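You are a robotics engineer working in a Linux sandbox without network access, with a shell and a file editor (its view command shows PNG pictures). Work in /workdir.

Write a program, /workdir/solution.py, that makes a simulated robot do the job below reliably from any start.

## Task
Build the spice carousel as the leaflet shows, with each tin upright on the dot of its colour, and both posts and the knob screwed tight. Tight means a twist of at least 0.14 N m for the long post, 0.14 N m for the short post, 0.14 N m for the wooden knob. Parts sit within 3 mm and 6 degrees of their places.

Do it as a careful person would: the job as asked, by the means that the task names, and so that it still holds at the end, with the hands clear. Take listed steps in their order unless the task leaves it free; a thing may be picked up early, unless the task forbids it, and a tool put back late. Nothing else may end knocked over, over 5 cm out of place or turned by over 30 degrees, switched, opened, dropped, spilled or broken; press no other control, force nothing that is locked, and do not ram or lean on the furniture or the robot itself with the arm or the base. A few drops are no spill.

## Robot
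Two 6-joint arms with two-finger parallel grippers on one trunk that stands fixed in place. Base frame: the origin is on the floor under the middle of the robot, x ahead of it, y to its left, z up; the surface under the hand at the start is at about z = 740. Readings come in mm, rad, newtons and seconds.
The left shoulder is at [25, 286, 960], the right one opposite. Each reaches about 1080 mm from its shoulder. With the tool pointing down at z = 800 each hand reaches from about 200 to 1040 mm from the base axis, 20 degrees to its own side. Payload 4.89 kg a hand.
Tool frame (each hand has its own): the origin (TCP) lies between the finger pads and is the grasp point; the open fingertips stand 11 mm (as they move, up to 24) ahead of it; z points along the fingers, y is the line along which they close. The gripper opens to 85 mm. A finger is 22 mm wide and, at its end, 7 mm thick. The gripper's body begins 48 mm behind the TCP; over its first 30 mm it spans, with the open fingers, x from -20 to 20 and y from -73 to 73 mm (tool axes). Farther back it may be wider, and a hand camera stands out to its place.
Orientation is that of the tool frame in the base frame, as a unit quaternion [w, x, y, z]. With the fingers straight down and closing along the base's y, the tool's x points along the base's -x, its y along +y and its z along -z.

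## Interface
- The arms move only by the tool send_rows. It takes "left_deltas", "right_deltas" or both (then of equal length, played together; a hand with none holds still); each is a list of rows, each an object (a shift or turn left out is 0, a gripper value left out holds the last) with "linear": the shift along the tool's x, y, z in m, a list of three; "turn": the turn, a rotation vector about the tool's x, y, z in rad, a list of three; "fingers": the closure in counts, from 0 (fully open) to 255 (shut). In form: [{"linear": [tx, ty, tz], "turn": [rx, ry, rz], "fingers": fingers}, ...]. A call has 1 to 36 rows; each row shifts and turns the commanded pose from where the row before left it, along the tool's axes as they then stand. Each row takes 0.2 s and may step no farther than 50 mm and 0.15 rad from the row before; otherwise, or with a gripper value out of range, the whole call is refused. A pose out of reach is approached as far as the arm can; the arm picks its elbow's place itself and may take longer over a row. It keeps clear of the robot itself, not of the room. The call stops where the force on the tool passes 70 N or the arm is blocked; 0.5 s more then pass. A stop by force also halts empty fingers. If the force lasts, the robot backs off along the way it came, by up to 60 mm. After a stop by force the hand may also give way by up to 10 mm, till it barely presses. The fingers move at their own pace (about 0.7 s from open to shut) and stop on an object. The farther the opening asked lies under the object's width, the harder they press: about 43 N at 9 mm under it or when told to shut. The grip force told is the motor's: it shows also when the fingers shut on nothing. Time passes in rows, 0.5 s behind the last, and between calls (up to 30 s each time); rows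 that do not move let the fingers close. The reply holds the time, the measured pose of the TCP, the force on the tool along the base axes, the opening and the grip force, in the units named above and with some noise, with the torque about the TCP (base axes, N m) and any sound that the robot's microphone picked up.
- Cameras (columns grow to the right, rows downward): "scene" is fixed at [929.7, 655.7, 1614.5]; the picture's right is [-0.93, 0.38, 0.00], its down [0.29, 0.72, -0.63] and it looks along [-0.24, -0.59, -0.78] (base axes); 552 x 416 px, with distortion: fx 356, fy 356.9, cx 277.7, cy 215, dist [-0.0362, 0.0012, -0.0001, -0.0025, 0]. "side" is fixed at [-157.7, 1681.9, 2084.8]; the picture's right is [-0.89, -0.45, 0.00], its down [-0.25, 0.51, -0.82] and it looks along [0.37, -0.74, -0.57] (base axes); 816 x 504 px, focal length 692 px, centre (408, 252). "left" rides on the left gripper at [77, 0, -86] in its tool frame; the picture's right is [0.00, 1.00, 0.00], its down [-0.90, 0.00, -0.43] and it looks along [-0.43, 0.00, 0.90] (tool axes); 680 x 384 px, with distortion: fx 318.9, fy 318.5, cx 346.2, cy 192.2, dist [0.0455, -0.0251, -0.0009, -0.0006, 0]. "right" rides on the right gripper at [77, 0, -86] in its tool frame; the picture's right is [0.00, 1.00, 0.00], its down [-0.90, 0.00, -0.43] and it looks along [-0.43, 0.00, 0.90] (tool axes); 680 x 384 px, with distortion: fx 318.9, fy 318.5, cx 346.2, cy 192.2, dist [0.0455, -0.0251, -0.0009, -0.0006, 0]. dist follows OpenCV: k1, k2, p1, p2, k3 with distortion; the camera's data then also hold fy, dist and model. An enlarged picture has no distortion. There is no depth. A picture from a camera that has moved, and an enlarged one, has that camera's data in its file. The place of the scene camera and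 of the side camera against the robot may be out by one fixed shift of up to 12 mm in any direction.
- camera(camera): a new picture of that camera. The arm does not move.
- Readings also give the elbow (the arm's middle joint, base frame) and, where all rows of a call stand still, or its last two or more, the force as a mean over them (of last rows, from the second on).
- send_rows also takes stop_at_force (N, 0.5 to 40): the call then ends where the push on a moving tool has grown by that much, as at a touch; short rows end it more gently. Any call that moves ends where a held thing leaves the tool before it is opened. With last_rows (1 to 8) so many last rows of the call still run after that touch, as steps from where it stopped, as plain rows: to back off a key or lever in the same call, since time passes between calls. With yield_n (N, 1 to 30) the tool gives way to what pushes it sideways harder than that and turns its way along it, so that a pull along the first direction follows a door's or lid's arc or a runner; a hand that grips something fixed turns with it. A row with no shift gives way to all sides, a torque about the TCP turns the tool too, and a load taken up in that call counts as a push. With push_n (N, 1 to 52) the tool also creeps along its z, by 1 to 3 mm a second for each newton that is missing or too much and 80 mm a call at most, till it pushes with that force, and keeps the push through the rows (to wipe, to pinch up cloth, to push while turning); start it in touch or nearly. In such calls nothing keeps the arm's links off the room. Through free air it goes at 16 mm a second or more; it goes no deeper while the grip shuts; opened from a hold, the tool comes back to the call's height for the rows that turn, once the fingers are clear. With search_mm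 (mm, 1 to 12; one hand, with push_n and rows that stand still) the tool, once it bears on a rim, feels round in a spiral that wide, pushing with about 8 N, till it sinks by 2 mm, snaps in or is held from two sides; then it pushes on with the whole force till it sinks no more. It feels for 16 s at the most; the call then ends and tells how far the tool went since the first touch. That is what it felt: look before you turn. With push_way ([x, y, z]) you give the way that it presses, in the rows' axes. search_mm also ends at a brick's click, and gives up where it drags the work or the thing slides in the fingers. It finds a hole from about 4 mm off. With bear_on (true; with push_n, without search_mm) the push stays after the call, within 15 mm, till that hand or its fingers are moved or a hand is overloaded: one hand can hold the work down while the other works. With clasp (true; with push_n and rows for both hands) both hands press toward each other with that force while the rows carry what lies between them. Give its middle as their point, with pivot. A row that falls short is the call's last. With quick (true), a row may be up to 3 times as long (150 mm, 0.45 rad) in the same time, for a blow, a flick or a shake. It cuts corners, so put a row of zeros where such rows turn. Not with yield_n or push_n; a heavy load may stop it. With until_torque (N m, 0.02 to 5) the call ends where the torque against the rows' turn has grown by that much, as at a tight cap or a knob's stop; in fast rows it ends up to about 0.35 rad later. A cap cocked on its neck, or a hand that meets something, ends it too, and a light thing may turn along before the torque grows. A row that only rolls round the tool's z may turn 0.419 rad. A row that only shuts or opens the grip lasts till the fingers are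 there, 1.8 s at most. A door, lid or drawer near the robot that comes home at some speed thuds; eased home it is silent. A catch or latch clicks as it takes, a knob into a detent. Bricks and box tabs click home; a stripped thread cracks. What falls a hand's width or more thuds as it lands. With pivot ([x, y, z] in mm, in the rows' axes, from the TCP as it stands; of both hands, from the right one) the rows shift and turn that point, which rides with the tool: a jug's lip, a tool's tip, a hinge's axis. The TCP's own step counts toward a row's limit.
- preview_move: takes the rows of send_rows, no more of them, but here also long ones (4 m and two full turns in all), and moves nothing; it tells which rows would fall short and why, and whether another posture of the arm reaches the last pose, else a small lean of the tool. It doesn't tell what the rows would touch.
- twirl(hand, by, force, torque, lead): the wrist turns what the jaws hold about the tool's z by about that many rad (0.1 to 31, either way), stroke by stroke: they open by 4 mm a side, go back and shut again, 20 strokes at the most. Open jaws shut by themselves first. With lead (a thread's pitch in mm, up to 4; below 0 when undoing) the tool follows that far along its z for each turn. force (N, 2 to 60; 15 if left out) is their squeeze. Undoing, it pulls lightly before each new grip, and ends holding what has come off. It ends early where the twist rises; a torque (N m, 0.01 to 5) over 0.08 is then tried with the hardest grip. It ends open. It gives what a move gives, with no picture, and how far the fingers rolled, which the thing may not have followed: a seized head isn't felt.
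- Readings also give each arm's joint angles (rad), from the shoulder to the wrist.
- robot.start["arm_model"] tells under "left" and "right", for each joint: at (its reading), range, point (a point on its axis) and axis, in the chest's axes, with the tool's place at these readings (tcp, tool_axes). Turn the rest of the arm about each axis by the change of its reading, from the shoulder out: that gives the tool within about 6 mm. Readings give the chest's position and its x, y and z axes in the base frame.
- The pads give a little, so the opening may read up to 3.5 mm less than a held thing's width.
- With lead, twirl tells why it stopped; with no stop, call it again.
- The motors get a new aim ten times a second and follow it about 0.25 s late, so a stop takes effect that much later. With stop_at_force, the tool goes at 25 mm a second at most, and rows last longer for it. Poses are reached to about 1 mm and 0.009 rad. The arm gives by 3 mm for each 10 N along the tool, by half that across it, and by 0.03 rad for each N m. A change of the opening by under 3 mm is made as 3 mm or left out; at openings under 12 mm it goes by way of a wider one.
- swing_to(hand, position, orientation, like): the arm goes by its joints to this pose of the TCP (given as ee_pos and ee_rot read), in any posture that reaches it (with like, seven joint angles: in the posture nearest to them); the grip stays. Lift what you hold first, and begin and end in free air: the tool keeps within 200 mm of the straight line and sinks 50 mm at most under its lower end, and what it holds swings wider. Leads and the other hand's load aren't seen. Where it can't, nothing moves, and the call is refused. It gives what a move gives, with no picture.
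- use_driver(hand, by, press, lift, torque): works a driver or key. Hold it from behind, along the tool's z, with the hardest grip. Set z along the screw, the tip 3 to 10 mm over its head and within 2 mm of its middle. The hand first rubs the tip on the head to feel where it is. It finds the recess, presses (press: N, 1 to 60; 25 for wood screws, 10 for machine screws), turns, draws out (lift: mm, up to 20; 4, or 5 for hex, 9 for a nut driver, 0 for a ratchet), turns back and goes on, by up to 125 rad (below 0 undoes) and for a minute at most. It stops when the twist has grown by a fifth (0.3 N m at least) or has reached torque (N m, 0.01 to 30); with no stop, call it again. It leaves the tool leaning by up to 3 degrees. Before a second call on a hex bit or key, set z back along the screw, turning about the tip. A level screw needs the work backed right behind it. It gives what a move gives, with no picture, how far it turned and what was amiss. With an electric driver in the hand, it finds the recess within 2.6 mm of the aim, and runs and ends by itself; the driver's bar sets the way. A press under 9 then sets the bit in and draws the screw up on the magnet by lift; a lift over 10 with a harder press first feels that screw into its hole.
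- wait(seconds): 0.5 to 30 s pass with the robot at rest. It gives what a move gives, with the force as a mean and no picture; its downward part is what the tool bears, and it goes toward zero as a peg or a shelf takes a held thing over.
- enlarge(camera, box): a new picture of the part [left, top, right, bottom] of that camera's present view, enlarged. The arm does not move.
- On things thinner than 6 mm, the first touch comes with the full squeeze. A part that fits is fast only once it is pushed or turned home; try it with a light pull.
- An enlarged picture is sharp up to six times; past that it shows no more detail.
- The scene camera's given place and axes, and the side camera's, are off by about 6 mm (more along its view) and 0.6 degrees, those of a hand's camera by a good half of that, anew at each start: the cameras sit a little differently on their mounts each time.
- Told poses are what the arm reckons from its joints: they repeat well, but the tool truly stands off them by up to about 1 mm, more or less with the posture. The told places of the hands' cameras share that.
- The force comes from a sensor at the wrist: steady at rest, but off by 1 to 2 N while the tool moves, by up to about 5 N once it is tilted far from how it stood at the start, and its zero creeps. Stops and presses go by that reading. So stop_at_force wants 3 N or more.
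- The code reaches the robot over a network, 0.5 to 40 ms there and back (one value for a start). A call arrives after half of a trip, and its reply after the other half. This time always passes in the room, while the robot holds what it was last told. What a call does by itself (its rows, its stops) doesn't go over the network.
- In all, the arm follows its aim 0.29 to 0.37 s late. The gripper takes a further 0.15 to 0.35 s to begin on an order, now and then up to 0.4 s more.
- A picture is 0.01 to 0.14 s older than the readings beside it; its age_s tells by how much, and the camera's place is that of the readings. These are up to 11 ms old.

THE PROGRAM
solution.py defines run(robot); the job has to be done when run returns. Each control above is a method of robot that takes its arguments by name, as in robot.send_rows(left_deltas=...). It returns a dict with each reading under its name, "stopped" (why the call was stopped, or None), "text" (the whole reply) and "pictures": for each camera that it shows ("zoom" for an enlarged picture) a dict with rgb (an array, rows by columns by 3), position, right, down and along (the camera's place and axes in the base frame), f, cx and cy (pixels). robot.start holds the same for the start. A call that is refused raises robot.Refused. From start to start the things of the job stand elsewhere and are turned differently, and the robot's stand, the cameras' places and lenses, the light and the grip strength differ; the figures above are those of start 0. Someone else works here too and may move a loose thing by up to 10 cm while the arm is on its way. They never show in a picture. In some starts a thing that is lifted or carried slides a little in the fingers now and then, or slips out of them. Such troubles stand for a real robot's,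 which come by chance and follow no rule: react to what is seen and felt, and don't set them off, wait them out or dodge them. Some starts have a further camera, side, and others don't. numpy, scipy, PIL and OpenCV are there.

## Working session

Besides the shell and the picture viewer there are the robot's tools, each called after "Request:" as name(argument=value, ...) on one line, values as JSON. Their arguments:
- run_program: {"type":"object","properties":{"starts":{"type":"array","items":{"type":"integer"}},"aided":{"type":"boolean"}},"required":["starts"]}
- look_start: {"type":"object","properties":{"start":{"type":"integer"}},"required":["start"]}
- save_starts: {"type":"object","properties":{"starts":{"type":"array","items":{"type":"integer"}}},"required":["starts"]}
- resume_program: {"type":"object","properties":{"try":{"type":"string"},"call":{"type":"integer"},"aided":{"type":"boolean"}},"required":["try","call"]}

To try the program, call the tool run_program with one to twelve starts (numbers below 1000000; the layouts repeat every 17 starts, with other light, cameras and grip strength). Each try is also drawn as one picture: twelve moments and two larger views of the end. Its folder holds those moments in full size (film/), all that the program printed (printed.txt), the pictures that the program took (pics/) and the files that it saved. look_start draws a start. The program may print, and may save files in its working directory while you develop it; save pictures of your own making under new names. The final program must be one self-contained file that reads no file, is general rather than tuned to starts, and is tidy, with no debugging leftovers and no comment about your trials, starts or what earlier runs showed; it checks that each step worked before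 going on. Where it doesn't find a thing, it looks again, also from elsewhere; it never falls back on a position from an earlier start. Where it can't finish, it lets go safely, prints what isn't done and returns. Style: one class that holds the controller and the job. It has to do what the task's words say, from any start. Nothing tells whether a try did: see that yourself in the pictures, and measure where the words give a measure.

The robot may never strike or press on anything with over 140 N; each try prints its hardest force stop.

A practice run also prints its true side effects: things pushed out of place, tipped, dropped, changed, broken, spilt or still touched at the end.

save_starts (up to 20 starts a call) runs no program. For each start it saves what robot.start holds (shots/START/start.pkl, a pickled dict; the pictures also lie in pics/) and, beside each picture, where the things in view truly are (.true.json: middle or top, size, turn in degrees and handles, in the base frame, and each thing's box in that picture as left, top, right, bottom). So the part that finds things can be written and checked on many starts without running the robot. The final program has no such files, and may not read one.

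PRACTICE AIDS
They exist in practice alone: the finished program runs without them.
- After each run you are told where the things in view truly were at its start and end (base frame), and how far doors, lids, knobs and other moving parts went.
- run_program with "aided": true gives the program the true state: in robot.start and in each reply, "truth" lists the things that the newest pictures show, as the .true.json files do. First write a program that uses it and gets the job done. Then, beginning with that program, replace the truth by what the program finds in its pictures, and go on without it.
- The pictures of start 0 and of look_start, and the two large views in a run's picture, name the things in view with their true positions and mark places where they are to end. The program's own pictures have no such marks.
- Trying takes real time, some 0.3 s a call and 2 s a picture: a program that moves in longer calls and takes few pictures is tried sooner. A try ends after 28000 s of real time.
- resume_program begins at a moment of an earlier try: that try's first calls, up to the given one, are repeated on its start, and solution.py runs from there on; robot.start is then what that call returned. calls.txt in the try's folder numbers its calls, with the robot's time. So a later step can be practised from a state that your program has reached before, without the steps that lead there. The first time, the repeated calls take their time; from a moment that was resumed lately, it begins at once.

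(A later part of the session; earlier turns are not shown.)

```bash
cd /workdir && cat t50.py && sed -n 60,100p src/a_geom.py && sed -n 85,150p src/d_arm.py
```

```text
from dev import *
import sys
ims=[]
for run in sys.argv[1:]:
    d='runs/'+run; START=pickle.load(open('shots/0/start.pkl','rb')); c=Carousel(Record(start=START)); a,vs=runsurvey(d,c.mounts)
    q=[[v] for v in a]; c.look=lambda *x:q.pop(0); c.find_fixtures(); c.find_table(vs)
    b=[f for f in c.fixtures if f.kind=='tin board'][0]; print(run,b.pose[:3,3],np.degrees(rotvec(b.pose[:3,:3])))
    for p in apply(b.pose,PEGS):
        cs=sorted([(project(v,p)[1],i) for i,v in enumerate(vs) if in_sight(v,p[None],()).all()])[:2]
        for z,i in cs:
            v=vs[i]; u=project(v,p)[0]; s=110/(30*v.f/z); M=np.array([[s,0,120-u[0]*s],[0,s,120-u[1]*s]])
            im=cv2.warpAffine(v.rgb[...,::-1],M,(240,240),flags=cv2.INTER_CUBIC)
            for w in np.vstack([circle(p,3.5,8)[0],circle(p+13*Z,3.5,8)[0]]): cv2.circle(im,tuple(int(x) for x in M@[*project(v,w)[0],1]),1,(0,255,0),-1)
            ims.append(im)
grid(ims,6)
# How a part is held: its width, the heights on its axis that the fingers may aim at, how far their tips may go past
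# that, how far they may lean against the axis as it is fitted, and how far above its seat it first meets something.
HOLDS = {
    'tin': Record(width=43.8, heights=(55, 45, 35), bites=(13, 8), lean=30, entry=17),
    'ring': Record(width=44, heights=(6, 10), bites=(3.5, 1), lean=15, entry=51),
    'large carrier': Record(width=30, heights=(18,), bites=(9, 5), lean=15, entry=39),
    'small carrier': Record(width=30, heights=(18,), bites=(2, 0, -2), lean=15, entry=39),
    'long post': Record(width=24, heights=(72, 55), bites=(8, 3), lean=0, entry=12),
    'short post': Record(width=24, heights=(45, 35), bites=(10, 6, 3, 0), lean=0, entry=12),
    'knob': Record(width=37.2, heights=(24, 19), bites=(8, 4, 0), lean=0, entry=12),
}
# The screwed parts and the turns that take them home.
SCREWED = {'long post': 3, 'short post': 3, 'knob': 6}
# The thread's pitch, the twist (N m) to tighten to, and the least steady twist that counts as tight.
THREAD = Record(pitch=1.25, aim=0.2, least=0.165)
# The parts that may lie on their side.
ROLLING = ('tin', 'ring', 'long post', 'short post', 'knob')
# A carrier's pocket: the heights of its floor and rim, and the radii of its wall and its dot.
POCKET = Record(floor=4.0, top=20.5, inner=23.5, outer=26.6, dot=18.9)
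BOARD_HEIGHT = 9.0
# The pegs on the tin board, in its frame.
PEGS = [(119, aside, BOARD_HEIGHT) for aside in (-100, 0, 100)]
# The way in which the leaflet leans, and how far the wall stands behind its top.
LEAFLET_SLOPE = np.array([0.5, 0.0, 0.866])
WALL_GAP = 36.0
# How far a thing that stands flat on the table may be off, along and about the axes.
FLAT = (9, 9, 0.1, 1e-4, 1e-4, 0.03)
HANDS = ('right', 'left')
# How far under a part's width the fingers are sent, and how far the wrist may roll either way.
SQUEEZE = 11
ROLL_LIMIT = 2.9
# Views of a board's surroundings: the target (ahead of its middle and inward), azimuth, zenith angle and distance.
TOUR = [(-200, -130, 0, 12, 390), (30, -140, 0, 15, 390), (-40, -60, -75, 28, 340),
        (130, 0, 0, 28, 370), (0, 40, 75, 28, 340), (40, 130, 0, 15, 390),
        (110, 280, 10, 30, 400), (-110, 280, 40, 22, 380), (-200, 100, 0, 12, 390)]


# Geometry

def without(parts, *skipped):
    return [part for part in parts if all(part is not other for other in skipped)]
    rows += [(20 * np.cos(a), 20 * np.sin(a), -120, 20) for a in np.arange(8) * np.pi / 4]
    rows += [(0, 0, z, 42) for z in (-150, -190)]
    rows += [(-46, y, z, 14) for y in (-9, 9) for z in (-102, -124)]
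    rows += [(85, y, -105, 22) for y in (-8, 8)] + [(55, 0, -125, 12)]
    return np.array(rows, float)


def box_distance(points, low, high):
    out = np.maximum(low - points, points - high)
    return np.linalg.norm(np.maximum(out, 0), axis=-1) + np.minimum(out.max(-1), 0)


def ground_distance(fixtures, level, points):
    """The distance of points from the table and the boards."""
    distance = points[..., 2] - level
    for board in fixtures:
        if 'board' in board.kind:
            half = np.array([*SHAPES[board.kind].size, 2 * BOARD_HEIGHT]) / 2
            distance = np.minimum(distance, box_distance(apply(np.linalg.inv(board.pose), points), -half, half))
    return distance


def thing_distance(fixtures, rows, points, most=80.0):
    """The distance of points from cylinders, from the pegs, from the leaflet and from the wall behind it."""
    distance = np.full(points.shape[:-1], most)
    for fixture in fixtures:
        if fixture.kind == 'tin board':
            rows = np.vstack([rows] + [[*at, *Z, 13, 3.5] for at in apply(fixture.pose, PEGS)])
        if fixture.kind == 'leaflet':
            local, (slope, wide) = apply(np.linalg.inv(fixture.pose), points), SHAPES['leaflet'].size
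            top = slope * LEAFLET_SLOPE
            outside = [local @ np.cross(LEAFLET_SLOPE, Y), np.abs(local[..., 1]) - wide / 2, local[..., 2] - top[2]]
            distance = np.minimum(distance, np.minimum(np.max(outside, 0), top[0] + WALL_GAP - local[..., 0]) - 2)
    flat = points.reshape(-1, 3)
    reach = rows[:, 6:7] + rows[:, 7:] + most
    rows = rows[np.all((rows[:, :3] > flat.min(0) - reach) & (rows[:, :3] < flat.max(0) + reach), axis=1)]
    if len(rows):
        distance = np.minimum(distance, drum_distance(rows, points).min(-1))
    return distance


@lru_cache(None)
def grips(kind):
    """The ways of holding a part, as tool poses in its frame, the best first: across its axis, or by its two ends."""
    hold, options = HOLDS[kind], []
    leans = (0, 15, 30, 45, 60, 72, 90, 120, 135) if kind in ROLLING else (0, 15)
    for lean, (i, height), (j, bite) in product(leans, enumerate(hold.heights), enumerate(hold.bites)):
        for sign in (1, -1) if lean else (1,):
            rot = turn(np.radians(sign * lean) * Y) @ DOWN
            if lean > 30 or i == 0:
                pose = frame(rot, height * Z + (bite - fingertip(hold.width)) * rot[:, 2])
                cost = min(lean, 45) / 30 + 0.4 * abs(i - (lean > 30)) + 0.5 * j
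                options.append(Record(pose=pose, width=hold.width, lean=lean, cost=cost))
    if kind in ROLLING and length(kind) < 75:
        for side, bite in product((1, -1), (7, 4)):
            rot = np.column_stack([side * Y, side * Z, X])
            pose = frame(rot, length(kind) / 2 * Z + (bite - fingertip(length(kind))) * X)
            options.append(Record(pose=pose, width=length(kind), lean=90, cost=5 - bite / 4))
    return sorted(options, key=lambda grip: grip.cost)


def lying(kind, yaw):
    """The pose of a part that lies with its middle over the origin and its top toward an azimuth."""
    rot = turn(yaw * Z) @ turn((np.pi / 2 - (0.4 if kind == 'knob' else 0)) * Y)
    return frame(rot, -length(kind) / 2 * rot[:, 2])
```

```bash
cd /workdir && cat runs/040_start205/printed.txt | head -40; cat runs/040_start208/printed.txt | head -40; cat t49.py
```

```text
The long post is tight at 0.20 N m.
Setback with the small carrier: the small carrier has slipped out of the fingers.
Setback with the small carrier: the small carrier has slipped out of the fingers.
The short post is tight at 0.21 N m.
The knob is tight at 0.28 N m.
The carousel is built, and both posts and the knob are tight.
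The long post is tight at 0.20 N m.
Setback with the short post: the fingers met something at the short post.
Setback with the short post: the fingers met something at the short post.
Setback with the short post: the fingers met something at the short post.
The short post is tight at 0.20 N m.
Setback with the grey tin: the grey tin has slipped out of the fingers.
The knob is tight at 0.21 N m.
The carousel is built, and both posts and the knob are tight.
"""t49.py run t0 t1 [cols]: enlarged pictures between two robot times"""
import sys,glob,cv2,numpy as np,os,json
d='runs/'+sys.argv[1]; a,b=map(float,sys.argv[2:4]); cols=int(sys.argv[4]) if len(sys.argv)>4 else 5
calls=[l.split() for l in open(d+'/calls.txt')]; en=[c for c in calls if c[-1]=='enlarge']
fs=sorted(glob.glob(d+'/pics/*_zoom.png'),key=lambda f:int(os.path.basename(f).split('_')[0])); ims=[]
for c,f in zip(en,fs):
    if a<=float(c[1])<=b and json.load(open(f[:-3]+'json'))['f']>400:
        w=1500//cols; im=cv2.resize(cv2.imread(f),(w,w*384//680),interpolation=cv2.INTER_AREA); cv2.putText(im,c[0]+' '+c[1][:-2],(4,16),0,.55,(0,255,255),2); ims.append(im)
print(len(ims)); ims=ims[:cols*5]
while len(ims)%cols: ims.append(ims[0]*0)
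cv2.imwrite('m1.png',np.vstack([np.hstack(ims[i:i+cols]) for i in range(0,len(ims),cols)]))
```

```bash
cd /workdir && head -5 runs/040_start208/calls.txt; wc -l runs/040_start208/calls.txt; ls runs/040_start208 | head; cat dev.py | head -80
```

```text
1 0.1 s preview_move
2 2.6 s send_rows
3 2.6 s enlarge
4 2.7 s preview_move
5 6.0 s send_rows
1471 runs/040_start208/calls.txt
calls.txt
film
film.png
pics
printed.txt
solution.py
import json,cv2,numpy as np,glob,os
from PIL import Image
def load_src(files=None):
    g={}
    open('/workdir/_all.py','w').write(''.join(open(f).read() for f in sorted(glob.glob('/workdir/src/[a-y]_*.py'))))
    exec(compile(open('/workdir/_all.py').read(),'/workdir/_all.py','exec'),g)
    return g
G=load_src(); G['Carousel'].note=lambda *a,**k:None; globals().update({k:v for k,v in G.items() if not k.startswith('__')})
np.set_printoptions(precision=2,suppress=True,linewidth=160)
def loadview(f,mount=None,width=85.):
    f=f.replace('.png','')
    d=json.load(open(f+'.json')); d['rgb']=np.array(Image.open(f+'.png').convert('RGB'))
    if 'dist' in d:
        K=np.array([[d['f'],0,d['cx']-.5],[0,d['fy'],d['cy']-.5],[0,0,1]]); K2=K.copy(); K2[1,1]=d['f']
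        d['rgb']=cv2.undistort(d['rgb'],K,np.array(d['dist']),None,K2)
    Rc=np.column_stack([d['right'],d['down'],d['along']])
    s,c=0.431,0.9024
    M=np.column_stack([[0,1,0],[-c,0,-s],[-s,0,c]])
    Rt=Rc@M.T
    return make_view(d,frame(Rt,np.array(d['position'])-Rt@[77.5,0,-85.5]),width,np.zeros(6) if mount is None else mount)
def P(kind,base,axis=(0,0,1),yaw=0,**k):
    return Record(kind=kind,name=kind,pose=frame(swing(Z,unit(np.array(axis,float)))@turn(yaw*Z),base),**k)
def draw(view,parts,others=(),sc=1,col=(0,255,0)):
    im=view.rgb[:,:,::-1].astype(np.uint8).copy()
    if sc!=1: im=cv2.resize(im,None,fx=sc,fy=sc,interpolation=cv2.INTER_CUBIC)
    for p in parts:
        e=edges_of(p,view,others)
        for u in e.pixels: cv2.circle(im,tuple(int(x) for x in ((u+.5)*sc-.5)*8),8,col,-1,cv2.LINE_AA,3)
    return im
def grid(ims,cols,out='/workdir/m1.png'):
    H=max(i.shape[0] for i in ims);W=max(i.shape[1] for i in ims)
    ims=[cv2.copyMakeBorder(i,0,H-i.shape[0],0,W-i.shape[1],0) for i in ims]
    while len(ims)%cols: ims.append(ims[0]*0)
    cv2.imwrite(out,np.vstack([np.hstack(ims[i:i+cols]) for i in range(0,len(ims),cols)]))
def ground(view,uv,z):
    c=camera(view); d=c[:3,:3]@np.append((np.array(uv,float)-view.centre)/view.f,1)
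    return c[:3,3]+d*(z-c[2,3])/d[2]
def plane(view,o,ex,ey,xs,ys):
    pts=np.array(o)+xs[None,:,None]*ex+ys[:,None,None]*ey
    return sample(view.rgb,project(view,pts)[0])[:,:,::-1].astype(np.uint8).copy()
import pickle
OFF={0:(0,0),1:(-50,200),2:(50,100),3:(-100,150),4:(-150,150),5:(0,50),6:(-100,0),7:(0,100),8:(-150,0),9:(-50,150),10:(-50,100),11:(-50,150),12:(-100,50),13:(-150,100),14:(-50,150),15:(50,200),16:(-100,50)}
def unpack(ds,mounts):
    return [make_view(dict(rgb=d['rgb'],right=d['told'][:3,0],down=d['told'][:3,1],along=d['told'][:3,2],position=d['told'][:3,3],f=d['f'],cx=d['centre'][0]+.5,cy=d['centre'][1]+.5),d['tool'],d['width'],mounts[d['hand']]) for d in ds]
def loadsurvey(f):
    d=pickle.load(open(f,'rb')); m={h:np.zeros(6) for h in HANDS}
    return Record(mounts=m,leaf=unpack(d['leaf'],m),views=unpack(d['views'],m),fixtures=[Record(kind=k,pose=p) for k,p in d['fixtures']])
def loadnote(f,mounts=None):
    d=pickle.load(open(f,'rb')); mounts=mounts or d['mounts']
    def conv(o):
        if isinstance(o,dict) and 'rgb' in o:
            v=unpack([o],mounts)[0]; v.white=o['white']; return v
        if isinstance(o,dict) and 'pose' in o: return Record(**o)
        if isinstance(o,list): return [conv(x) for x in o]
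        return o
    return Record(**{k:conv(v) for k,v in d.items()})
def runsurvey(d,mounts=None):
    """first survey of a run: (4 fixture views, tour views)"""
    mounts=mounts or {h:np.zeros(6) for h in HANDS}
    fs=sorted(glob.glob(d+'/pics/*_zoom.json')); out=[]
    for f in fs:
        j=json.load(open(f))
        if j['f']>400: break
        out.append(f[:-5])
        if len(out)==22: break
    vs=[loadview(f) for f in out]
    ys=np.array([v.tool[1,3] for v in vs[4:]]); mid=ys.mean()
    k=min(range(7,12),key=lambda k:np.sum(ys[:k]>mid)+np.sum(ys[k:]<mid)+0.1*abs(k-9))
    for v,h in zip(vs,['right','left','left','right']+['right']*k+['left']*20): v.mount=mounts[h]
    return vs[:4],vs[4:]
def offline(state,hand=None,tool=None,width=85.):
    g=dict(G); exec(open('/workdir/devruns/base.py').read(),g)
    class R: start={}; Refused=Exception
    c=g['Dev'].restore(R,state); c.failures=[]
    c.tools={h:frame(DOWN,[400,c.arms[h].base[1]*1.3,1160]) for h in HANDS}; c.widths={h:85. for h in HANDS}
    if hand: c.tools[hand]=tool; c.widths[hand]=width
    c.tool=lambda h:c.tools[h]; c.width=lambda h:c.widths[h]; c.note=lambda *a,**k:None
    c.reaches=lambda *a:True
    return c
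```

```bash
cd /workdir && sed -n 1,700p solution.py
```

```text
"""Builds the spice carousel: finds the parts with the hand cameras, sets them upright, fits and screws them."""
from contextlib import suppress
from functools import lru_cache
from itertools import permutations, product
from types import SimpleNamespace as Record

import cv2
import numpy as np
from scipy.optimize import linear_sum_assignment
from scipy.spatial.transform import Rotation

# Raised where a step does not work out, with the reason and any parts that have to be looked for anew.
Trouble = RuntimeError

# Lengths are in mm and angles in rad. A part's frame lies in the middle of its underside, z pointing to its top.
X, Y, Z = np.eye(3)
DOWN = np.diag([-1.0, 1.0, -1.0])

# drums: (from z, to z, radius) of the cylinders that make up a part; rims: (radius, z) of its visible circles.
SHAPES = {
    'tin': Record(drums=[(0, 7, 21.9), (7, 56, 21.5), (56, 70, 21.9)], rims=[(21.9, 69.5), (21.9, 2.2)]),
    'ring': Record(drums=[(0, 12, 22)], rims=[(21.9, 11.7), (21.9, 0.4), (6.4, 10.5), (6.4, 1.5)]),
    'foot': Record(drums=[(0, 12, 80), (12, 18, 66), (18, 57, 6), (57, 69, 3.9)], rims=[(80, 12), (3.2, 69)]),
    'long post': Record(drums=[(0, 80, 12), (80, 119, 6), (119, 131, 3.9)],
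                        rims=[(11.7, 0.3), (4.6, 0), (12, 15), (11.9, 79.8), (3.2, 131)]),
    'short post': Record(drums=[(0, 60, 12), (60, 72, 3.9)],
                         rims=[(11.7, 0.3), (4.6, 0), (12, 15), (11.9, 59.6), (3.2, 71.5)]),
    'knob': Record(drums=[(0, 15, 12), (15, 33, 18.6)], rims=[(11.6, 0.2), (4.6, 0), (18.3, 15.3), (18.2, 32.7)]),
    'large carrier': Record(drums=[(0, 4, 103.2), (4, 26, 15)], rims=[(103.2, 3.4), (15, 25.3), (6.35, 26)],
                            pitch=75.2, colours=('white', 'red', 'yellow', 'green', 'blue', 'orange', 'purple')),
    'small carrier': Record(drums=[(0, 4, 83.2), (4, 26, 15)], rims=[(83.2, 3.4), (15, 25.3), (6.35, 26)],
                            pitch=55.2, colours=('beige', 'pink', 'teal', 'brown', 'grey')),
    'carrier board': Record(drums=[], rims=[], size=(328, 338)),
    'tin board': Record(drums=[], rims=[], size=(298, 298)),
    'fingers': Record(drums=[], rims=[], size=(22, 85)),
    'table edge': Record(drums=[], rims=[], size=(0, 600)),
    'leaflet': Record(drums=[], rims=[], size=(306, 422)),
}
# The tins' colours against the table's.
TINTS = {
    'white': (1.0, 1.04, 1.12), 'red': (0.84, 0.31, 0.33), 'yellow': (1.03, 0.9, 0.29), 'green': (0.31, 0.6, 0.37),
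    'blue': (0.3, 0.47, 0.88), 'orange': (0.99, 0.56, 0.25), 'purple': (0.48, 0.34, 0.73), 'beige': (0.9, 0.84, 0.74),
    'pink': (1.01, 0.67, 0.85), 'teal': (0.25, 0.62, 0.7), 'brown': (0.55, 0.43, 0.36), 'grey': (0.63, 0.66, 0.75),
}
# What there is, in the order in which it is looked for.
STOCK = {'large carrier': 1, 'small carrier': 1, 'foot': 1, 'tin': 12, 'ring': 2,
         'long post': 1, 'knob': 1, 'short post': 1}
# The leaflet's steps: the part, its mate (whose axis it shares or whose dot it stands on) and its height above that.
STEPS = [
    ('ring', 'foot', 18),
    ('large carrier', 'foot', 30),
    ('long post', 'large carrier', 29.4),
    *((colour, 'large carrier', 4) for colour in ('white', 'purple', 'orange', 'blue', 'green', 'yellow', 'red')),
    ('ring', 'large carrier', 109.7),
    ('small carrier', 'large carrier', 121.7),
    ('short post', 'small carrier', 27.8),
    *((colour, 'small carrier', 4) for colour in ('beige', 'grey', 'brown', 'teal', 'pink')),
    ('knob', 'small carrier', 87.5),
]
# How a part is held: its width, the heights on its axis that the fingers may aim at, how far their tips may go past
# that, how far they may lean against the axis as it is fitted, and how far above its seat it first meets something.
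HOLDS = {
    'tin': Record(width=43.8, heights=(55, 45, 35), bites=(13, 8), lean=30, entry=17),
    'ring': Record(width=44, heights=(6, 10), bites=(3.5, 1), lean=15, entry=51),
    'large carrier': Record(width=30, heights=(18,), bites=(9, 5), lean=15, entry=39),
    'small carrier': Record(width=30, heights=(18,), bites=(2, 0, -2), lean=15, entry=39),
    'long post': Record(width=24, heights=(72, 55), bites=(8, 3), lean=0, entry=12),
    'short post': Record(width=24, heights=(45, 35), bites=(10, 6, 3, 0), lean=0, entry=12),
    'knob': Record(width=37.2, heights=(24, 19), bites=(8, 4, 0), lean=0, entry=12),
}
# The screwed parts and the turns that take them home.
SCREWED = {'long post': 3, 'short post': 3, 'knob': 6}
# The thread's pitch, the twist (N m) to tighten to, and the least steady twist that counts as tight.
THREAD = Record(pitch=1.25, aim=0.2, least=0.165)
# The parts that may lie on their side.
ROLLING = ('tin', 'ring', 'long post', 'short post', 'knob')
# A carrier's pocket: the heights of its floor and rim, and the radii of its wall and its dot.
POCKET = Record(floor=4.0, top=20.5, inner=23.5, outer=26.6, dot=18.9)
BOARD_HEIGHT = 9.0
# The pegs on the tin board, in its frame.
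PEGS = [(119, aside, BOARD_HEIGHT) for aside in (-100, 0, 100)]
# The way in which the leaflet leans, and how far the wall stands behind its top.
LEAFLET_SLOPE = np.array([0.5, 0.0, 0.866])
WALL_GAP = 36.0
# How far a thing that stands flat on the table may be off, along and about the axes.
FLAT = (9, 9, 0.1, 1e-4, 1e-4, 0.03)
HANDS = ('right', 'left')
# How far under a part's width the fingers are sent, and how far the wrist may roll either way.
SQUEEZE = 11
ROLL_LIMIT = 2.9
# Views of a board's surroundings: the target (ahead of its middle and inward), azimuth, zenith angle and distance.
TOUR = [(-200, -130, 0, 12, 390), (30, -140, 0, 15, 390), (-40, -60, -75, 28, 340),
        (130, 0, 0, 28, 370), (0, 40, 75, 28, 340), (40, 130, 0, 15, 390),
        (110, 280, 10, 30, 400), (-110, 280, 40, 22, 380), (-200, 100, 0, 12, 390)]


# Geometry

def without(parts, *skipped):
    return [part for part in parts if all(part is not other for other in skipped)]


def unit(v):
    return v / np.maximum(np.linalg.norm(v, axis=-1, keepdims=True), 1e-9)


def turn(vector):
    return Rotation.from_rotvec(vector).as_matrix()


def rotvec(matrix):
    return Rotation.from_matrix(matrix).as_rotvec()


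def swing(a, b):
    """The shortest rotation that takes direction a to direction b."""
    normal = np.cross(a, b)
    if np.linalg.norm(normal) < 1e-9:
        normal = np.cross(a, X if abs(a[0]) < 0.9 else Y)
    return turn(unit(normal) * angle(a, b))


def angle(a, b):
    return np.arctan2(np.linalg.norm(np.cross(a, b), axis=-1), np.sum(a * b, axis=-1))


def bearing(v):
    return np.arctan2(v[1], v[0])


def frame(rot, pos):
    """4 x 4 poses from rotations and positions; both may be stacks."""
    rot, pos = np.asarray(rot, float), np.asarray(pos, float)
    pose = np.zeros(np.broadcast_shapes(rot.shape[:-2], pos.shape[:-1]) + (4, 4))
    pose[..., :3, :3], pose[..., :3, 3], pose[..., 3, 3] = rot, pos, 1
    return pose


def shifted(pose, by):
    return frame(pose[..., :3, :3], pose[..., :3, 3] + by)


def apply(pose, points):
    return np.asarray(points, float) @ np.swapaxes(pose[..., :3, :3], -1, -2) + (
        pose[..., None, :3, 3] if np.ndim(points) > 1 else pose[..., :3, 3])


# The parts' shapes

def length(kind):
    return max((drum[1] for drum in SHAPES[kind].drums), default=0.0)


def girth(kind):
    return max(drum[2] for drum in SHAPES[kind].drums)


def thread_length(kind):
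    return THREAD.pitch * SCREWED.get(kind, 0)


def is_round(kind):
    return kind in ROLLING + ('foot',)


def middle(part):
    return part.pose[:3, 3] + part.pose[:3, 2] * length(part.kind) / 2


def pockets(kind):
    """The middles of a carrier's dots in its own frame."""
    shape = SHAPES[kind]
    count = len(getattr(shape, 'colours', ()))
    return np.array([[shape.pitch * np.cos(a), shape.pitch * np.sin(a), POCKET.floor]
                     for a in np.arange(count) * 2 * np.pi / max(count, 1)]).reshape(-1, 3)


def drums(parts):
    """The cylinders of these parts as rows of base, axis, length and radius."""
    rows = []
    for part in parts:
        base, axis = part.pose[:3, 3], part.pose[:3, 2]
        rows += [[*(base + low * axis), *axis, high - low, radius] for low, high, radius in SHAPES[part.kind].drums]
        rows += [[*at, *axis, POCKET.top - POCKET.floor, POCKET.outer] for at in apply(part.pose, pockets(part.kind))]
    return np.array(rows, float).reshape(-1, 8)


def drums_hide(rows, points, eye, slack=0.6):
    """Which points lie behind one of the cylinders, seen from the eye."""
    start, ray = points[:, None] - rows[:, :3], (eye - points)[:, None]
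    along, rise = np.sum(start * rows[:, 3:6], -1), np.sum(ray * rows[:, 3:6], -1) + 1e-9
    a = np.sum(ray * ray, -1) - rise ** 2 + 1e-9
    b = np.sum(start * ray, -1) - along * rise
    root = np.sqrt(np.maximum(b * b - a * (np.sum(start * start, -1) - along ** 2 - (rows[:, 7] - slack) ** 2), 0))
    ends = (slack - along) / rise, (rows[:, 6] - slack - along) / rise
    enter = np.maximum(np.maximum((-b - root) / a, np.minimum(*ends)), 0)
    leave = np.minimum(np.minimum((-b + root) / a, np.maximum(*ends)), 1)
    return np.any(leave > enter, axis=1)


def box_hides(pose, low, high, points, eye):
    """Which points lie behind a box that spans low to high in the given frame."""
    start, end = apply(np.linalg.inv(pose), points), apply(np.linalg.inv(pose), eye)
    ends = (low - start) / (end - start + 1e-9), (high - start) / (end - start + 1e-9)
    return np.minimum(np.maximum(*ends).min(1), 1) > np.maximum(np.minimum(*ends).max(1), 0)


def fingertip(width):
    """How far the fingertips stand ahead of the TCP at this opening."""
    return np.sqrt(57.5 ** 2 - (width / 2 - 5.7) ** 2) - 33


def finger_boxes(width):
    """Boxes (low, high) in the tool frame round the fingers and their links."""
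    tip, half = fingertip(width), width / 2
    boxes = []
    for side in (-1, 1):
        for reach, thick, near, far in ((12.5, 14, -1.5, 38), (16, 36, 36, 110)):
            ys = sorted((side * (half - 0.5), side * (half + thick)))
            boxes.append((np.array([-reach, ys[0], tip - far]), np.array([reach, ys[1], tip - near])))
    return boxes


def circle(centre, radius, count):
    a = (np.arange(count) + 0.5) * 2 * np.pi / count
    out = np.stack([np.cos(a), np.sin(a), 0 * a], 1)
    return centre + radius * out, out[:, [1, 0, 2]] * [-1, 1, 0]


def line(start, end, step):
    start, end = np.asarray(start, float), np.asarray(end, float)
    count = max(int(np.linalg.norm(end - start) / step), 1)
    return start + (np.arange(count)[:, None] + 0.5) / count * (end - start), np.tile(unit(end - start), (count, 1))


def straight_edges(kind, step, eye=Z):
    """The straight edges of a thing as points and tangents; of a board, those that bound it as seen from the eye."""
    if not hasattr(SHAPES[kind], 'size'):
        return []
    deep, wide = SHAPES[kind].size
    if kind == 'table edge':
        return [line(-wide / 2 * Y, wide / 2 * Y, step)]
    if kind == 'fingers':
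        x, tip = deep / 2, fingertip(wide)
        chains = [[(x, y * 1.14, tip), (x, y, tip), (-x, y, tip), (-x, y, tip - 30)] for y in (-wide / 2, wide / 2)]
        return [line(chain[i], chain[i + 1], 1.5) for chain in chains for i in range(3)]
    if kind == 'leaflet':
        rungs = np.outer((4, 11.5, 99, 187.5, 275, deep), LEAFLET_SLOPE)
        rails = np.outer((-wide / 2, -202, -101, 0, 101, 202, wide / 2), Y)
        return ([line(at - 202 * Y, at + 202 * Y, step) for at in rungs]
                + [line(at, at + 275 * LEAFLET_SLOPE, step) for at in rails])
    sides = [(sign * out, half) for out, half in permutations((deep / 2 * X, wide / 2 * Y)) for sign in (1, -1)]
    sides = [(out + BOARD_HEIGHT * Z * (eye @ out < out @ out), half) for out, half in sides]
    return [line(out - half, out + half, step) for out, half in sides]


def outline(part, eye):
    """Points and tangents of a part's edges as seen from the eye, with the points at which to test their view."""
    shape, near = SHAPES[part.kind], apply(np.linalg.inv(part.pose), eye)
    pieces = [circle(z * Z, radius, int(np.clip(2 * radius, 10, 60))) for radius, z in shape.rims]
    pieces += straight_edges(part.kind, 12, near)
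    away, toward = np.hypot(*near[:2]), unit(near * [1, 1, 0])
    for low, high, radius in shape.drums:
        if away > 1.5 * radius and (high - low) * away / np.linalg.norm(near) > 3:
            for side in (-1, 1):
                out = radius / away * toward + side * np.sqrt(1 - (radius / away) ** 2) * np.cross(Z, toward)
                pieces.append(line(radius * out + low * Z, radius * out + high * Z, 3))
    pieces = [(points, tangents, points) for points, tangents in pieces]
    if part.kind == 'ring':
        for index, lift in ((2, 1.5), (3, -1.5)):
            pieces[index] = (*pieces[index][:2], pieces[index][0] + lift * Z)
    for centre in pockets(part.kind):
        points, tangents = circle(centre, POCKET.dot, 32)
        mouth = points + (near - points) * (POCKET.top - POCKET.floor) / (near[2] - POCKET.floor)
        seen = np.linalg.norm((mouth - centre)[:, :2], axis=1) < POCKET.inner - 1.5
        pieces.append((points[seen], tangents[seen], mouth[seen]))
    points, tangents, probes = (np.concatenate(column) for column in zip(*pieces))
    return apply(part.pose, points), tangents @ part.pose[:3, :3].T, apply(part.pose, probes)


def drum_distance(rows, points):
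    """The distance of each point from each cylinder, below zero inside it."""
    along = points @ rows[:, 3:6].T - np.sum(rows[:, :3] * rows[:, 3:6], 1)
    square = np.sum(points * points, -1)[..., None] - 2 * points @ rows[:, :3].T + np.sum(rows[:, :3] ** 2, 1)
    radial = np.sqrt(np.maximum(square - along ** 2, 0)) - rows[:, 7]
    axial = np.maximum(-along, along - rows[:, 6])
    return np.hypot(np.maximum(radial, 0), np.maximum(axial, 0)) + np.minimum(np.maximum(radial, axial), 0)


def spheres(part):
    """Spheres (rows of middle and radius) in a part's own frame that trace its surface."""
    rows = []
    for low, high, radius in SHAPES[part.kind].drums:
        ball = min(radius, (high - low) / 2, 6)
        for z in np.linspace(low + ball, high - ball, int((high - low) / 12) + 1):
            ring = circle(z * Z, radius - ball, int(np.clip((radius - ball) / 1.5, 1, 36)))[0]
            rows.append(np.column_stack([ring, np.full(len(ring), ball)]))
    rows += [[[*(at + 8 * Z), 8]] for centre in pockets(part.kind) for at in circle(centre, POCKET.outer - 8, 6)[0]]
    return np.concatenate(rows)


def overlap(a, b):
    """How deep two parts reach into one another."""
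    if np.linalg.norm(middle(a) - middle(b)) > sum(girth(p.kind) + length(p.kind) / 2 for p in (a, b)):
        return -np.inf
    depths = []
    for one, other in ((a, b), (b, a)):
        balls = spheres(one)
        depths.append(np.max(balls[:, 3:] - drum_distance(drums([other]), apply(one.pose, balls[:, :3]))))
    return max(depths)


# Fitting shapes to pictures

def make_view(picture, tool, width, mount):
< truncated lines 316-429 >
...5, 1.0):
            trust = weight / (1 + ((miss - rows @ step) / (tighten * width)) ** 2) ** 2
            stiffness = rows.T @ (rows * trust[:, None]) + np.diag(prior)
            step = np.linalg.solve(stiffness, rows.T @ (trust * miss) - prior * moved)
        moved += step
        for slot, part in zip(slots, parts):
            shift, twist = step[6 * slot:6 * slot + 6].reshape(2, 3)
            centre, spin = centres[slot], turn(axes @ twist)
            part.pose = frame(spin @ part.pose[:3, :3], centre + axes @ shift + spin @ (part.pose[:3, 3] - centre))
        if mount is not None:
            mount += step[count:]


def agreement(parts, views, others=(), span=0.7):
    """How well (0 to 1) the views bear out the parts' visible edges."""
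    scores = [np.zeros(4)]
    for part, view in product(parts, views):
        edges = edges_of(part, view, others)
        if len(edges.points) >= 6:
            offset, strength = match(view, edges, span)
            scores.append(strength * np.exp(-0.5 * (offset / np.maximum(span / edges.scale, 1.0)) ** 2))
    return float(np.concatenate(scores).mean())


def uncovered(view, things):
    """A mask of the pixels that show neither the fingers nor these things; of a board, only its edges count."""
    hulls = [apply(view.tool, list(product(*zip(low, high)))) for low, high in finger_boxes(view.width)]
    for row in drums(things):
        rim = circle(0, row[7] + 2.5, 20)[0] @ swing(Z, row[3:6]).T + row[:3]
        hulls.append(np.vstack([rim - 2 * row[3:6], rim + (row[6] + 2) * row[3:6]]))
    for thing in things:
        edges = [apply(thing.pose, points) for points, _ in straight_edges(thing.kind, 6)]
        if thing.kind == 'leaflet':
            edges = [np.vstack(edges + [edge * [1, 1, 0] + thing.pose[2, 3] * Z for edge in edges])]
        if thing.kind == 'table edge':
            edges = [apply(thing.pose, lattice(X, Y, (500, 1000), 50) + 497 * X)]
        margins = (3 * X, -3 * X, 3 * Y, -3 * Y, -BOARD_HEIGHT * Z)
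        hulls += [np.vstack([edge + margin for margin in margins]) for edge in edges]
    mask = np.ones(view.rgb.shape[:2], np.float32)
    for hull in hulls:
        pixels, depth = project(view, hull)
        if np.any(depth > 10):
            cv2.fillConvexPoly(mask, cv2.convexHull(np.round(pixels[depth > 10]).astype(np.int32)), 0)
    return mask


@lru_cache(None)
def sketch(kind, polar):
    """A few points and tangents of a thing's edges in its own frame, as seen from so far off its axis toward its x."""
    part = Record(kind=kind, pose=np.eye(4))
    eye = middle(part) + 350 * np.array([np.sin(polar), 0, np.cos(polar)])
    points, tangents, probes = outline(part, eye)
    seen = np.flatnonzero(~drums_hide(drums([part]), probes, eye))
    some = seen[np.linspace(0, len(seen) - 1, 40 if is_round(kind) else 80).astype(int)]
    return points[some].astype(np.float32), tangents[some].astype(np.float32)


def likeness(kind, views, poses, tolerance, others=()):
    """For each pose of a thing: how much its edges run along edges in the views that the others do not explain."""
    total, count = np.zeros(len(poses)), np.full(len(poses), 0.7)
    for view in views:
        local = np.linalg.inv(camera(view)) @ poses
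        centres = apply(local, length(kind) / 2 * Z)
        inside = np.all(np.abs(view.centre + view.f * centres[:, :2] / np.maximum(centres[:, 2:], 1) - view.size / 2)
                        < view.size / 2 + (10 if is_round(kind) else 200), axis=1)
        if not inside.any():
            continue
        free, blur = uncovered(view, others), max(tolerance * view.f / np.median(centres[inside, 2]), 0.7)
        field = cv2.GaussianBlur(view.grain * free[..., None], (0, 0), blur) * np.hypot(blur, 1.2)
        field = np.dstack([field / np.sqrt(np.sum(field * field, 2, keepdims=True) + 0.4), free])
        polars = np.zeros(len(poses))
        if is_round(kind):
            eyes = -np.einsum('nij,ni->nj', local[:, :3, :3], centres)
            local[:, :3, :3] = local[:, :3, :3] @ turn(np.outer(np.arctan2(eyes[:, 1], eyes[:, 0]), Z))
            polars = np.round(angle(eyes, Z) / 0.25) * 0.25
        for polar in np.unique(polars[inside]):
            group = np.flatnonzero(inside & (polars == polar))
            for some in np.array_split(group, len(group) // 4000 + 1):
                rows = local[some, :3].astype(np.float32)
                (x, y, z), (dx, dy, dz) = (np.swapaxes(rows[:, :, :3], 0, 1) @ part.T for part in sketch(kind, polar))
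                z = np.maximum(z + rows[:, 2, 3:], 1)
                u, v = (x + rows[:, 0, 3:]) / z, (y + rows[:, 1, 3:]) / z
                du, dv = dx - u * dz, dy - v * dz
                seen = sample(field, np.dstack([u, v]) * np.float32(view.f) + view.centre.astype(np.float32))
                parallel = seen[..., 0] * (du * du - dv * dv) + seen[..., 1] * 2 * du * dv
                total[some] += np.mean(parallel / (du * du + dv * dv + 0.05), 1)
                count[some] += np.sqrt(seen[..., 2].mean(1))
    return total / count


def search(part, views, poses, tolerance, others=()):
    """Moves a part to the likeliest of these poses."""
    part.pose = poses[np.argmax(likeness(part.kind, views, poses, tolerance, others))]


def variations(part, shifts, turns):
    """The poses of a part under every combination of these shifts and of these turns about its middle."""
    spins, centre = turn(np.reshape(turns, (-1, 3))), middle(part)
    turned = frame(spins @ part.pose[:3, :3], centre + spins @ (part.pose[:3, 3] - centre))
    return shifted(turned[:, None], np.reshape(shifts, (1, -1, 3))).reshape(-1, 4, 4)


def yaws(degrees):
    """Turns about the vertical."""
    return np.outer(np.radians(degrees), Z)


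def lattice(first, second, reach, step):
    """Shifts on a grid along two directions; reach gives how far it goes either way along each."""
    a, b = (step * np.arange(-(r // step), r // step + 1) for r in reach)
    return (a[:, None, None] * first + b[None, :, None] * second).reshape(-1, 3)


# Finding the parts

def stances(kind):
    """The ways in which a part may rest: its poses with its middle over the origin."""
    if not is_round(kind):
        return frame(turn(np.outer(np.arange(0, 2 * np.pi / len(pockets(kind)), 0.15), Z)), 0 * Z)
    rots = [np.eye(3), DOWN] if kind == 'knob' else [np.eye(3)]
    if kind in ROLLING:
        headings = np.arange(0, 2 * np.pi if kind in SCREWED else np.pi, np.pi / (18 if kind == 'long post' else 12))
        tilts = (0,) if kind in ('ring', 'long post') else (-0.3, 0, 0.3)
        rots += [turn(yaw * Z) @ turn((np.pi / 2 + tilt) * Y) for yaw, tilt in product(headings, tilts)]
    return frame(rots, -length(kind) / 2 * np.array(rots)[:, :, 2])


def ground_height(fixtures, points):
    """The height of the table or the board under these points."""
    on_board = [np.all(2 * np.abs((points - board.pose[:3, 3]) @ board.pose[:3, :2]) < SHAPES[board.kind].size, -1)
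                for board in fixtures[:2]]
    return fixtures[0].pose[2, 3] + BOARD_HEIGHT * np.any(on_board, 0)


def rested(kind, poses, fixtures):
    """The poses raised or lowered till the part just touches the table or a board."""
    axis = poses[:, :3, 2]
    down = unit(axis * axis[:, 2:] - Z + 1e-6 * X)
    gaps = np.inf
    for (low, high, radius), out in product(SHAPES[kind].drums, (down, 0 * down, -down)):
        for z in np.linspace(low, high, int((high - low) / 15) + 2):
            points = poses[:, :3, 3] + z * axis + radius * out
            gaps = np.minimum(gaps, points[:, 2] - ground_height(fixtures, points))
    return shifted(poses, -np.outer(gaps, Z))


def busy_spots(kind, views, spots, known):
    """Those spots round which most views show edges that the known things do not explain."""
    total, count = np.zeros(len(spots)), np.full(len(spots), 0.3)
    for view in views:
        free = uncovered(view, known)
        pixels, depth = project(view, spots + min(girth(kind), length(kind) / 2) * Z)
        size = int(2.6 * girth(kind) * view.f / np.median(depth)) + 3
        edges = cv2.blur((np.linalg.norm(np.float32(view.grain), axis=2) > 0.5) * free, (size, size)) * size
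        seen = sample(np.dstack([np.minimum(edges, 1.5) * free, free]), pixels)
        total, count = total + seen[:, 0], count + seen[:, 1]
    return spots[total > 0.9 * count]


def peaks(kind, poses, scores, count, apart, parallel):
    """Parts at the best poses that lie so far apart, or whose axes have less than this dot product."""
    found, centres, scores = [], apply(poses, length(kind) / 2 * Z), scores.copy()
    while len(found) < count and scores.max(initial=0) > 0:
        best = np.argmax(scores)
        found.append(Record(kind=kind, pose=poses[best], score=scores[best]))
        dots = poses[:, :3, 2] @ poses[best, :3, 2]
        aligned = (dots if parallel > 0.9 else np.abs(dots)) > parallel
        scores[aligned & (np.linalg.norm(centres - centres[best], axis=1) < apart)] = 0
    return found


def guesses(kind, views, spots, known, fixtures, count):
    """So many distinct parts of this kind that may rest on the spots, the likeliest first."""
    spots = busy_spots(kind, views, spots, known + fixtures)
    spots = spots[np.all(drum_distance(drums(known), spots + 4 * Z) > 0.4 * girth(kind), axis=1)]
    poses = rested(kind, shifted(stances(kind)[:, None], spots).reshape(-1, 4, 4), fixtures)
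    return peaks(kind, poses, likeness(kind, views, poses, 3.5, known + fixtures), count, min(girth(kind) + 2, 25), 0.7)


def home_in(part, views, known, fixtures, spans):
    """Takes a rough guess of a loose part to the pose that fits best; if it lies, also aslant or turned round."""
    axis, lies = part.pose[:3, 2], abs(part.pose[2, 2]) < 0.8
    if lies:
        side = unit(np.cross(Z, axis))
        turns = lattice(side, Z, (0.41, 0.31), 0.1) + np.arcsin(axis[2]) * side
        shifts = lattice(np.cross(side, Z), side, (15, 9), 3)
        ways = [variations(way, shifts, turns) for way in (part, reversed_part(part))]
    else:
        turns = lattice(X, Y, (0.3, 0.3), 0.1) + rotvec(swing(axis, np.sign(axis[2]) * Z))
        turns = turns if is_round(part.kind) else yaws(range(-6, 7, 2))
        ways = [variations(part, lattice(X, Y, (4, 4), 2), turns)]
    poses = rested(part.kind, np.concatenate(ways), fixtures)
    scores = likeness(part.kind, views, poses, 1.8, known + fixtures)
    tries = peaks(part.kind, poses, scores, 10 if lies else 1, 5, 0.98)
    for attempt in tries:
        fit([attempt], views, spans, (3, 3, 2, 0.07, 0.07, 0.07), others=known)
        attempt.score = agreement([attempt], views, known, spans[-1])
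    best = max(tries, key=lambda attempt: attempt.score, default=Record(pose=part.pose, score=0))
    part.pose, part.score = best.pose, best.score


def relief(parts, fixtures):
    """A chart of the heights of whatever is uppermost: a pixel for each 2 mm from x = 0 and y = -1000 on."""
    grid = lattice(Y, X, (1000, 1000), 2) + 1000 * X
    chart, discs = np.float32(ground_height(fixtures, grid)).reshape(1001, 1001), []
    for row in drums(parts):
        base, axis, (span, radius) = row[:3], row[3:6], row[6:]
        discs += [(*(base + z * axis + radius * np.hypot(*axis[:2]) * Z), radius) for z in np.linspace(0, span, 6)]
    for x, y, top, radius in sorted(discs, key=lambda disc: disc[2]):
        cv2.circle(chart, (round(x / 2), round(y / 2 + 500)), round(radius / 2), top, -1)
    return chart


def in_pockets(parts):
    """Poses of a tin that stands in an empty pocket of these parts, or has tipped over in it."""
    dots = np.vstack([apply(part.pose, pockets(part.kind)) for part in parts])
    dots = dots[np.all(drum_distance(drums(parts), dots + 30 * Z) > 0, axis=1)]
    rots = turn(np.vstack([0 * Z, circle(0, 1.05, 24)[0]]))
    bases = 36 * Z + rots[:, :, 2] * [16, 16, 0] - rots[:, :, 2] * length('tin') / 2
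    return frame(rots, bases + dots[:, None]).reshape(-1, 4, 4)


def fallen(kind, views, spots, known, fixtures):
    """Parts of this kind that may lie on the known ones or lean on them, in any attitude."""
    chart, balls = relief(known, fixtures), spheres(Record(kind=kind))
    spots = spots[drum_distance(drums(known), spots + 25 * Z).min(1) < max(girth(kind), length(kind) / 2) + 10]
    widest, step = (0.32, 0.15) if not is_round(kind) else (3.0, 0.3) if kind in SCREWED else (1.6, 0.3)
    tilts = lattice(X, Y, (widest, widest), step)
    spins = np.eye(3)[None] if is_round(kind) else stances(kind)[:, :3, :3]
    poses = [in_pockets(known)] if kind == 'tin' else []
    for rot in (turn(tilts[np.linalg.norm(tilts, axis=1) < widest])[:, None] @ spins).reshape(-1, 3, 3):
        base = spots - length(kind) / 2 * rot[:, 2]
        points = np.float32(base[:, None] + balls[:, :3] @ rot.T)
        gaps = points[..., 2] - balls[:, 3] - sample(chart, points[..., :2] / 2 + [0, 500])
        poses.append(frame(rot, base - np.outer(gaps.min(1), Z)))
    poses, others = np.concatenate(poses), upstanding(known) + fixtures
    found = peaks(kind, poses, likeness(kind, views, poses, 3.5, others), 16, 10, 0.85)
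    shifts = np.vstack([z * Z + lattice(X, Y, (6, 6), 3) for z in range(-6, 7, 3)])
    for part in found:
        turns = lattice(*part.pose[:3, :2].T, (0.7 * step, 0.7 * step), step / 3)
        search(part, views, variations(part, shifts, turns), 1.8, others)
        fit([part], views, (4, 2.5, 2, 1.5, 1.2), (3, 3, 3, 0.07, 0.07, 0.07), others=known)
        part.score = agreement([part], views, known, 1.2) + likeness(kind, views, part.pose[None], 1.5, others)[0]
    return [part for part in found if part.score > 0.6]


def clashes(part, other):
    """Whether a part is taken to be where another one is; one that is plain to see may reach into a pocket."""
    sunk = part.score > 0.7 and part.kind not in ('ring', other.kind) and not is_round(other.kind)
    return overlap(part, other) > (18 if sunk else 4)


def upstanding(parts):
    """Those parts that are not wide and low, so that nothing is to be seen on top of them."""
    return [part for part in parts if part.kind in ROLLING]


def reversed_part(part):
    """The part with its ends swapped."""
    body = max(high for _, high, radius in SHAPES[part.kind].drums if radius > 9)
    return Record(kind=part.kind, pose=part.pose @ frame(turn(np.pi * X), body * Z))


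def find_boards(views, area, level):
    """The two boards, as the rectangles of their sizes that are much browner just inside than just outside."""
    cell = 4.0
    xs, ys = np.arange(area[0], area[1], cell), np.arange(area[2], area[3], cell)
    points = np.stack(np.meshgrid(xs, ys, [level + BOARD_HEIGHT], indexing='ij'), -1)[:, :, 0]
    brown, known = np.zeros((2, len(xs), len(ys)))
    for view in views:
        rgb = sample(view.rgb / view.white, project(view, points)[0])
        seen = in_sight(view, points.reshape(-1, 3), ()).reshape(points.shape[:2]) & (rgb.max(-1) > 0.35)
```

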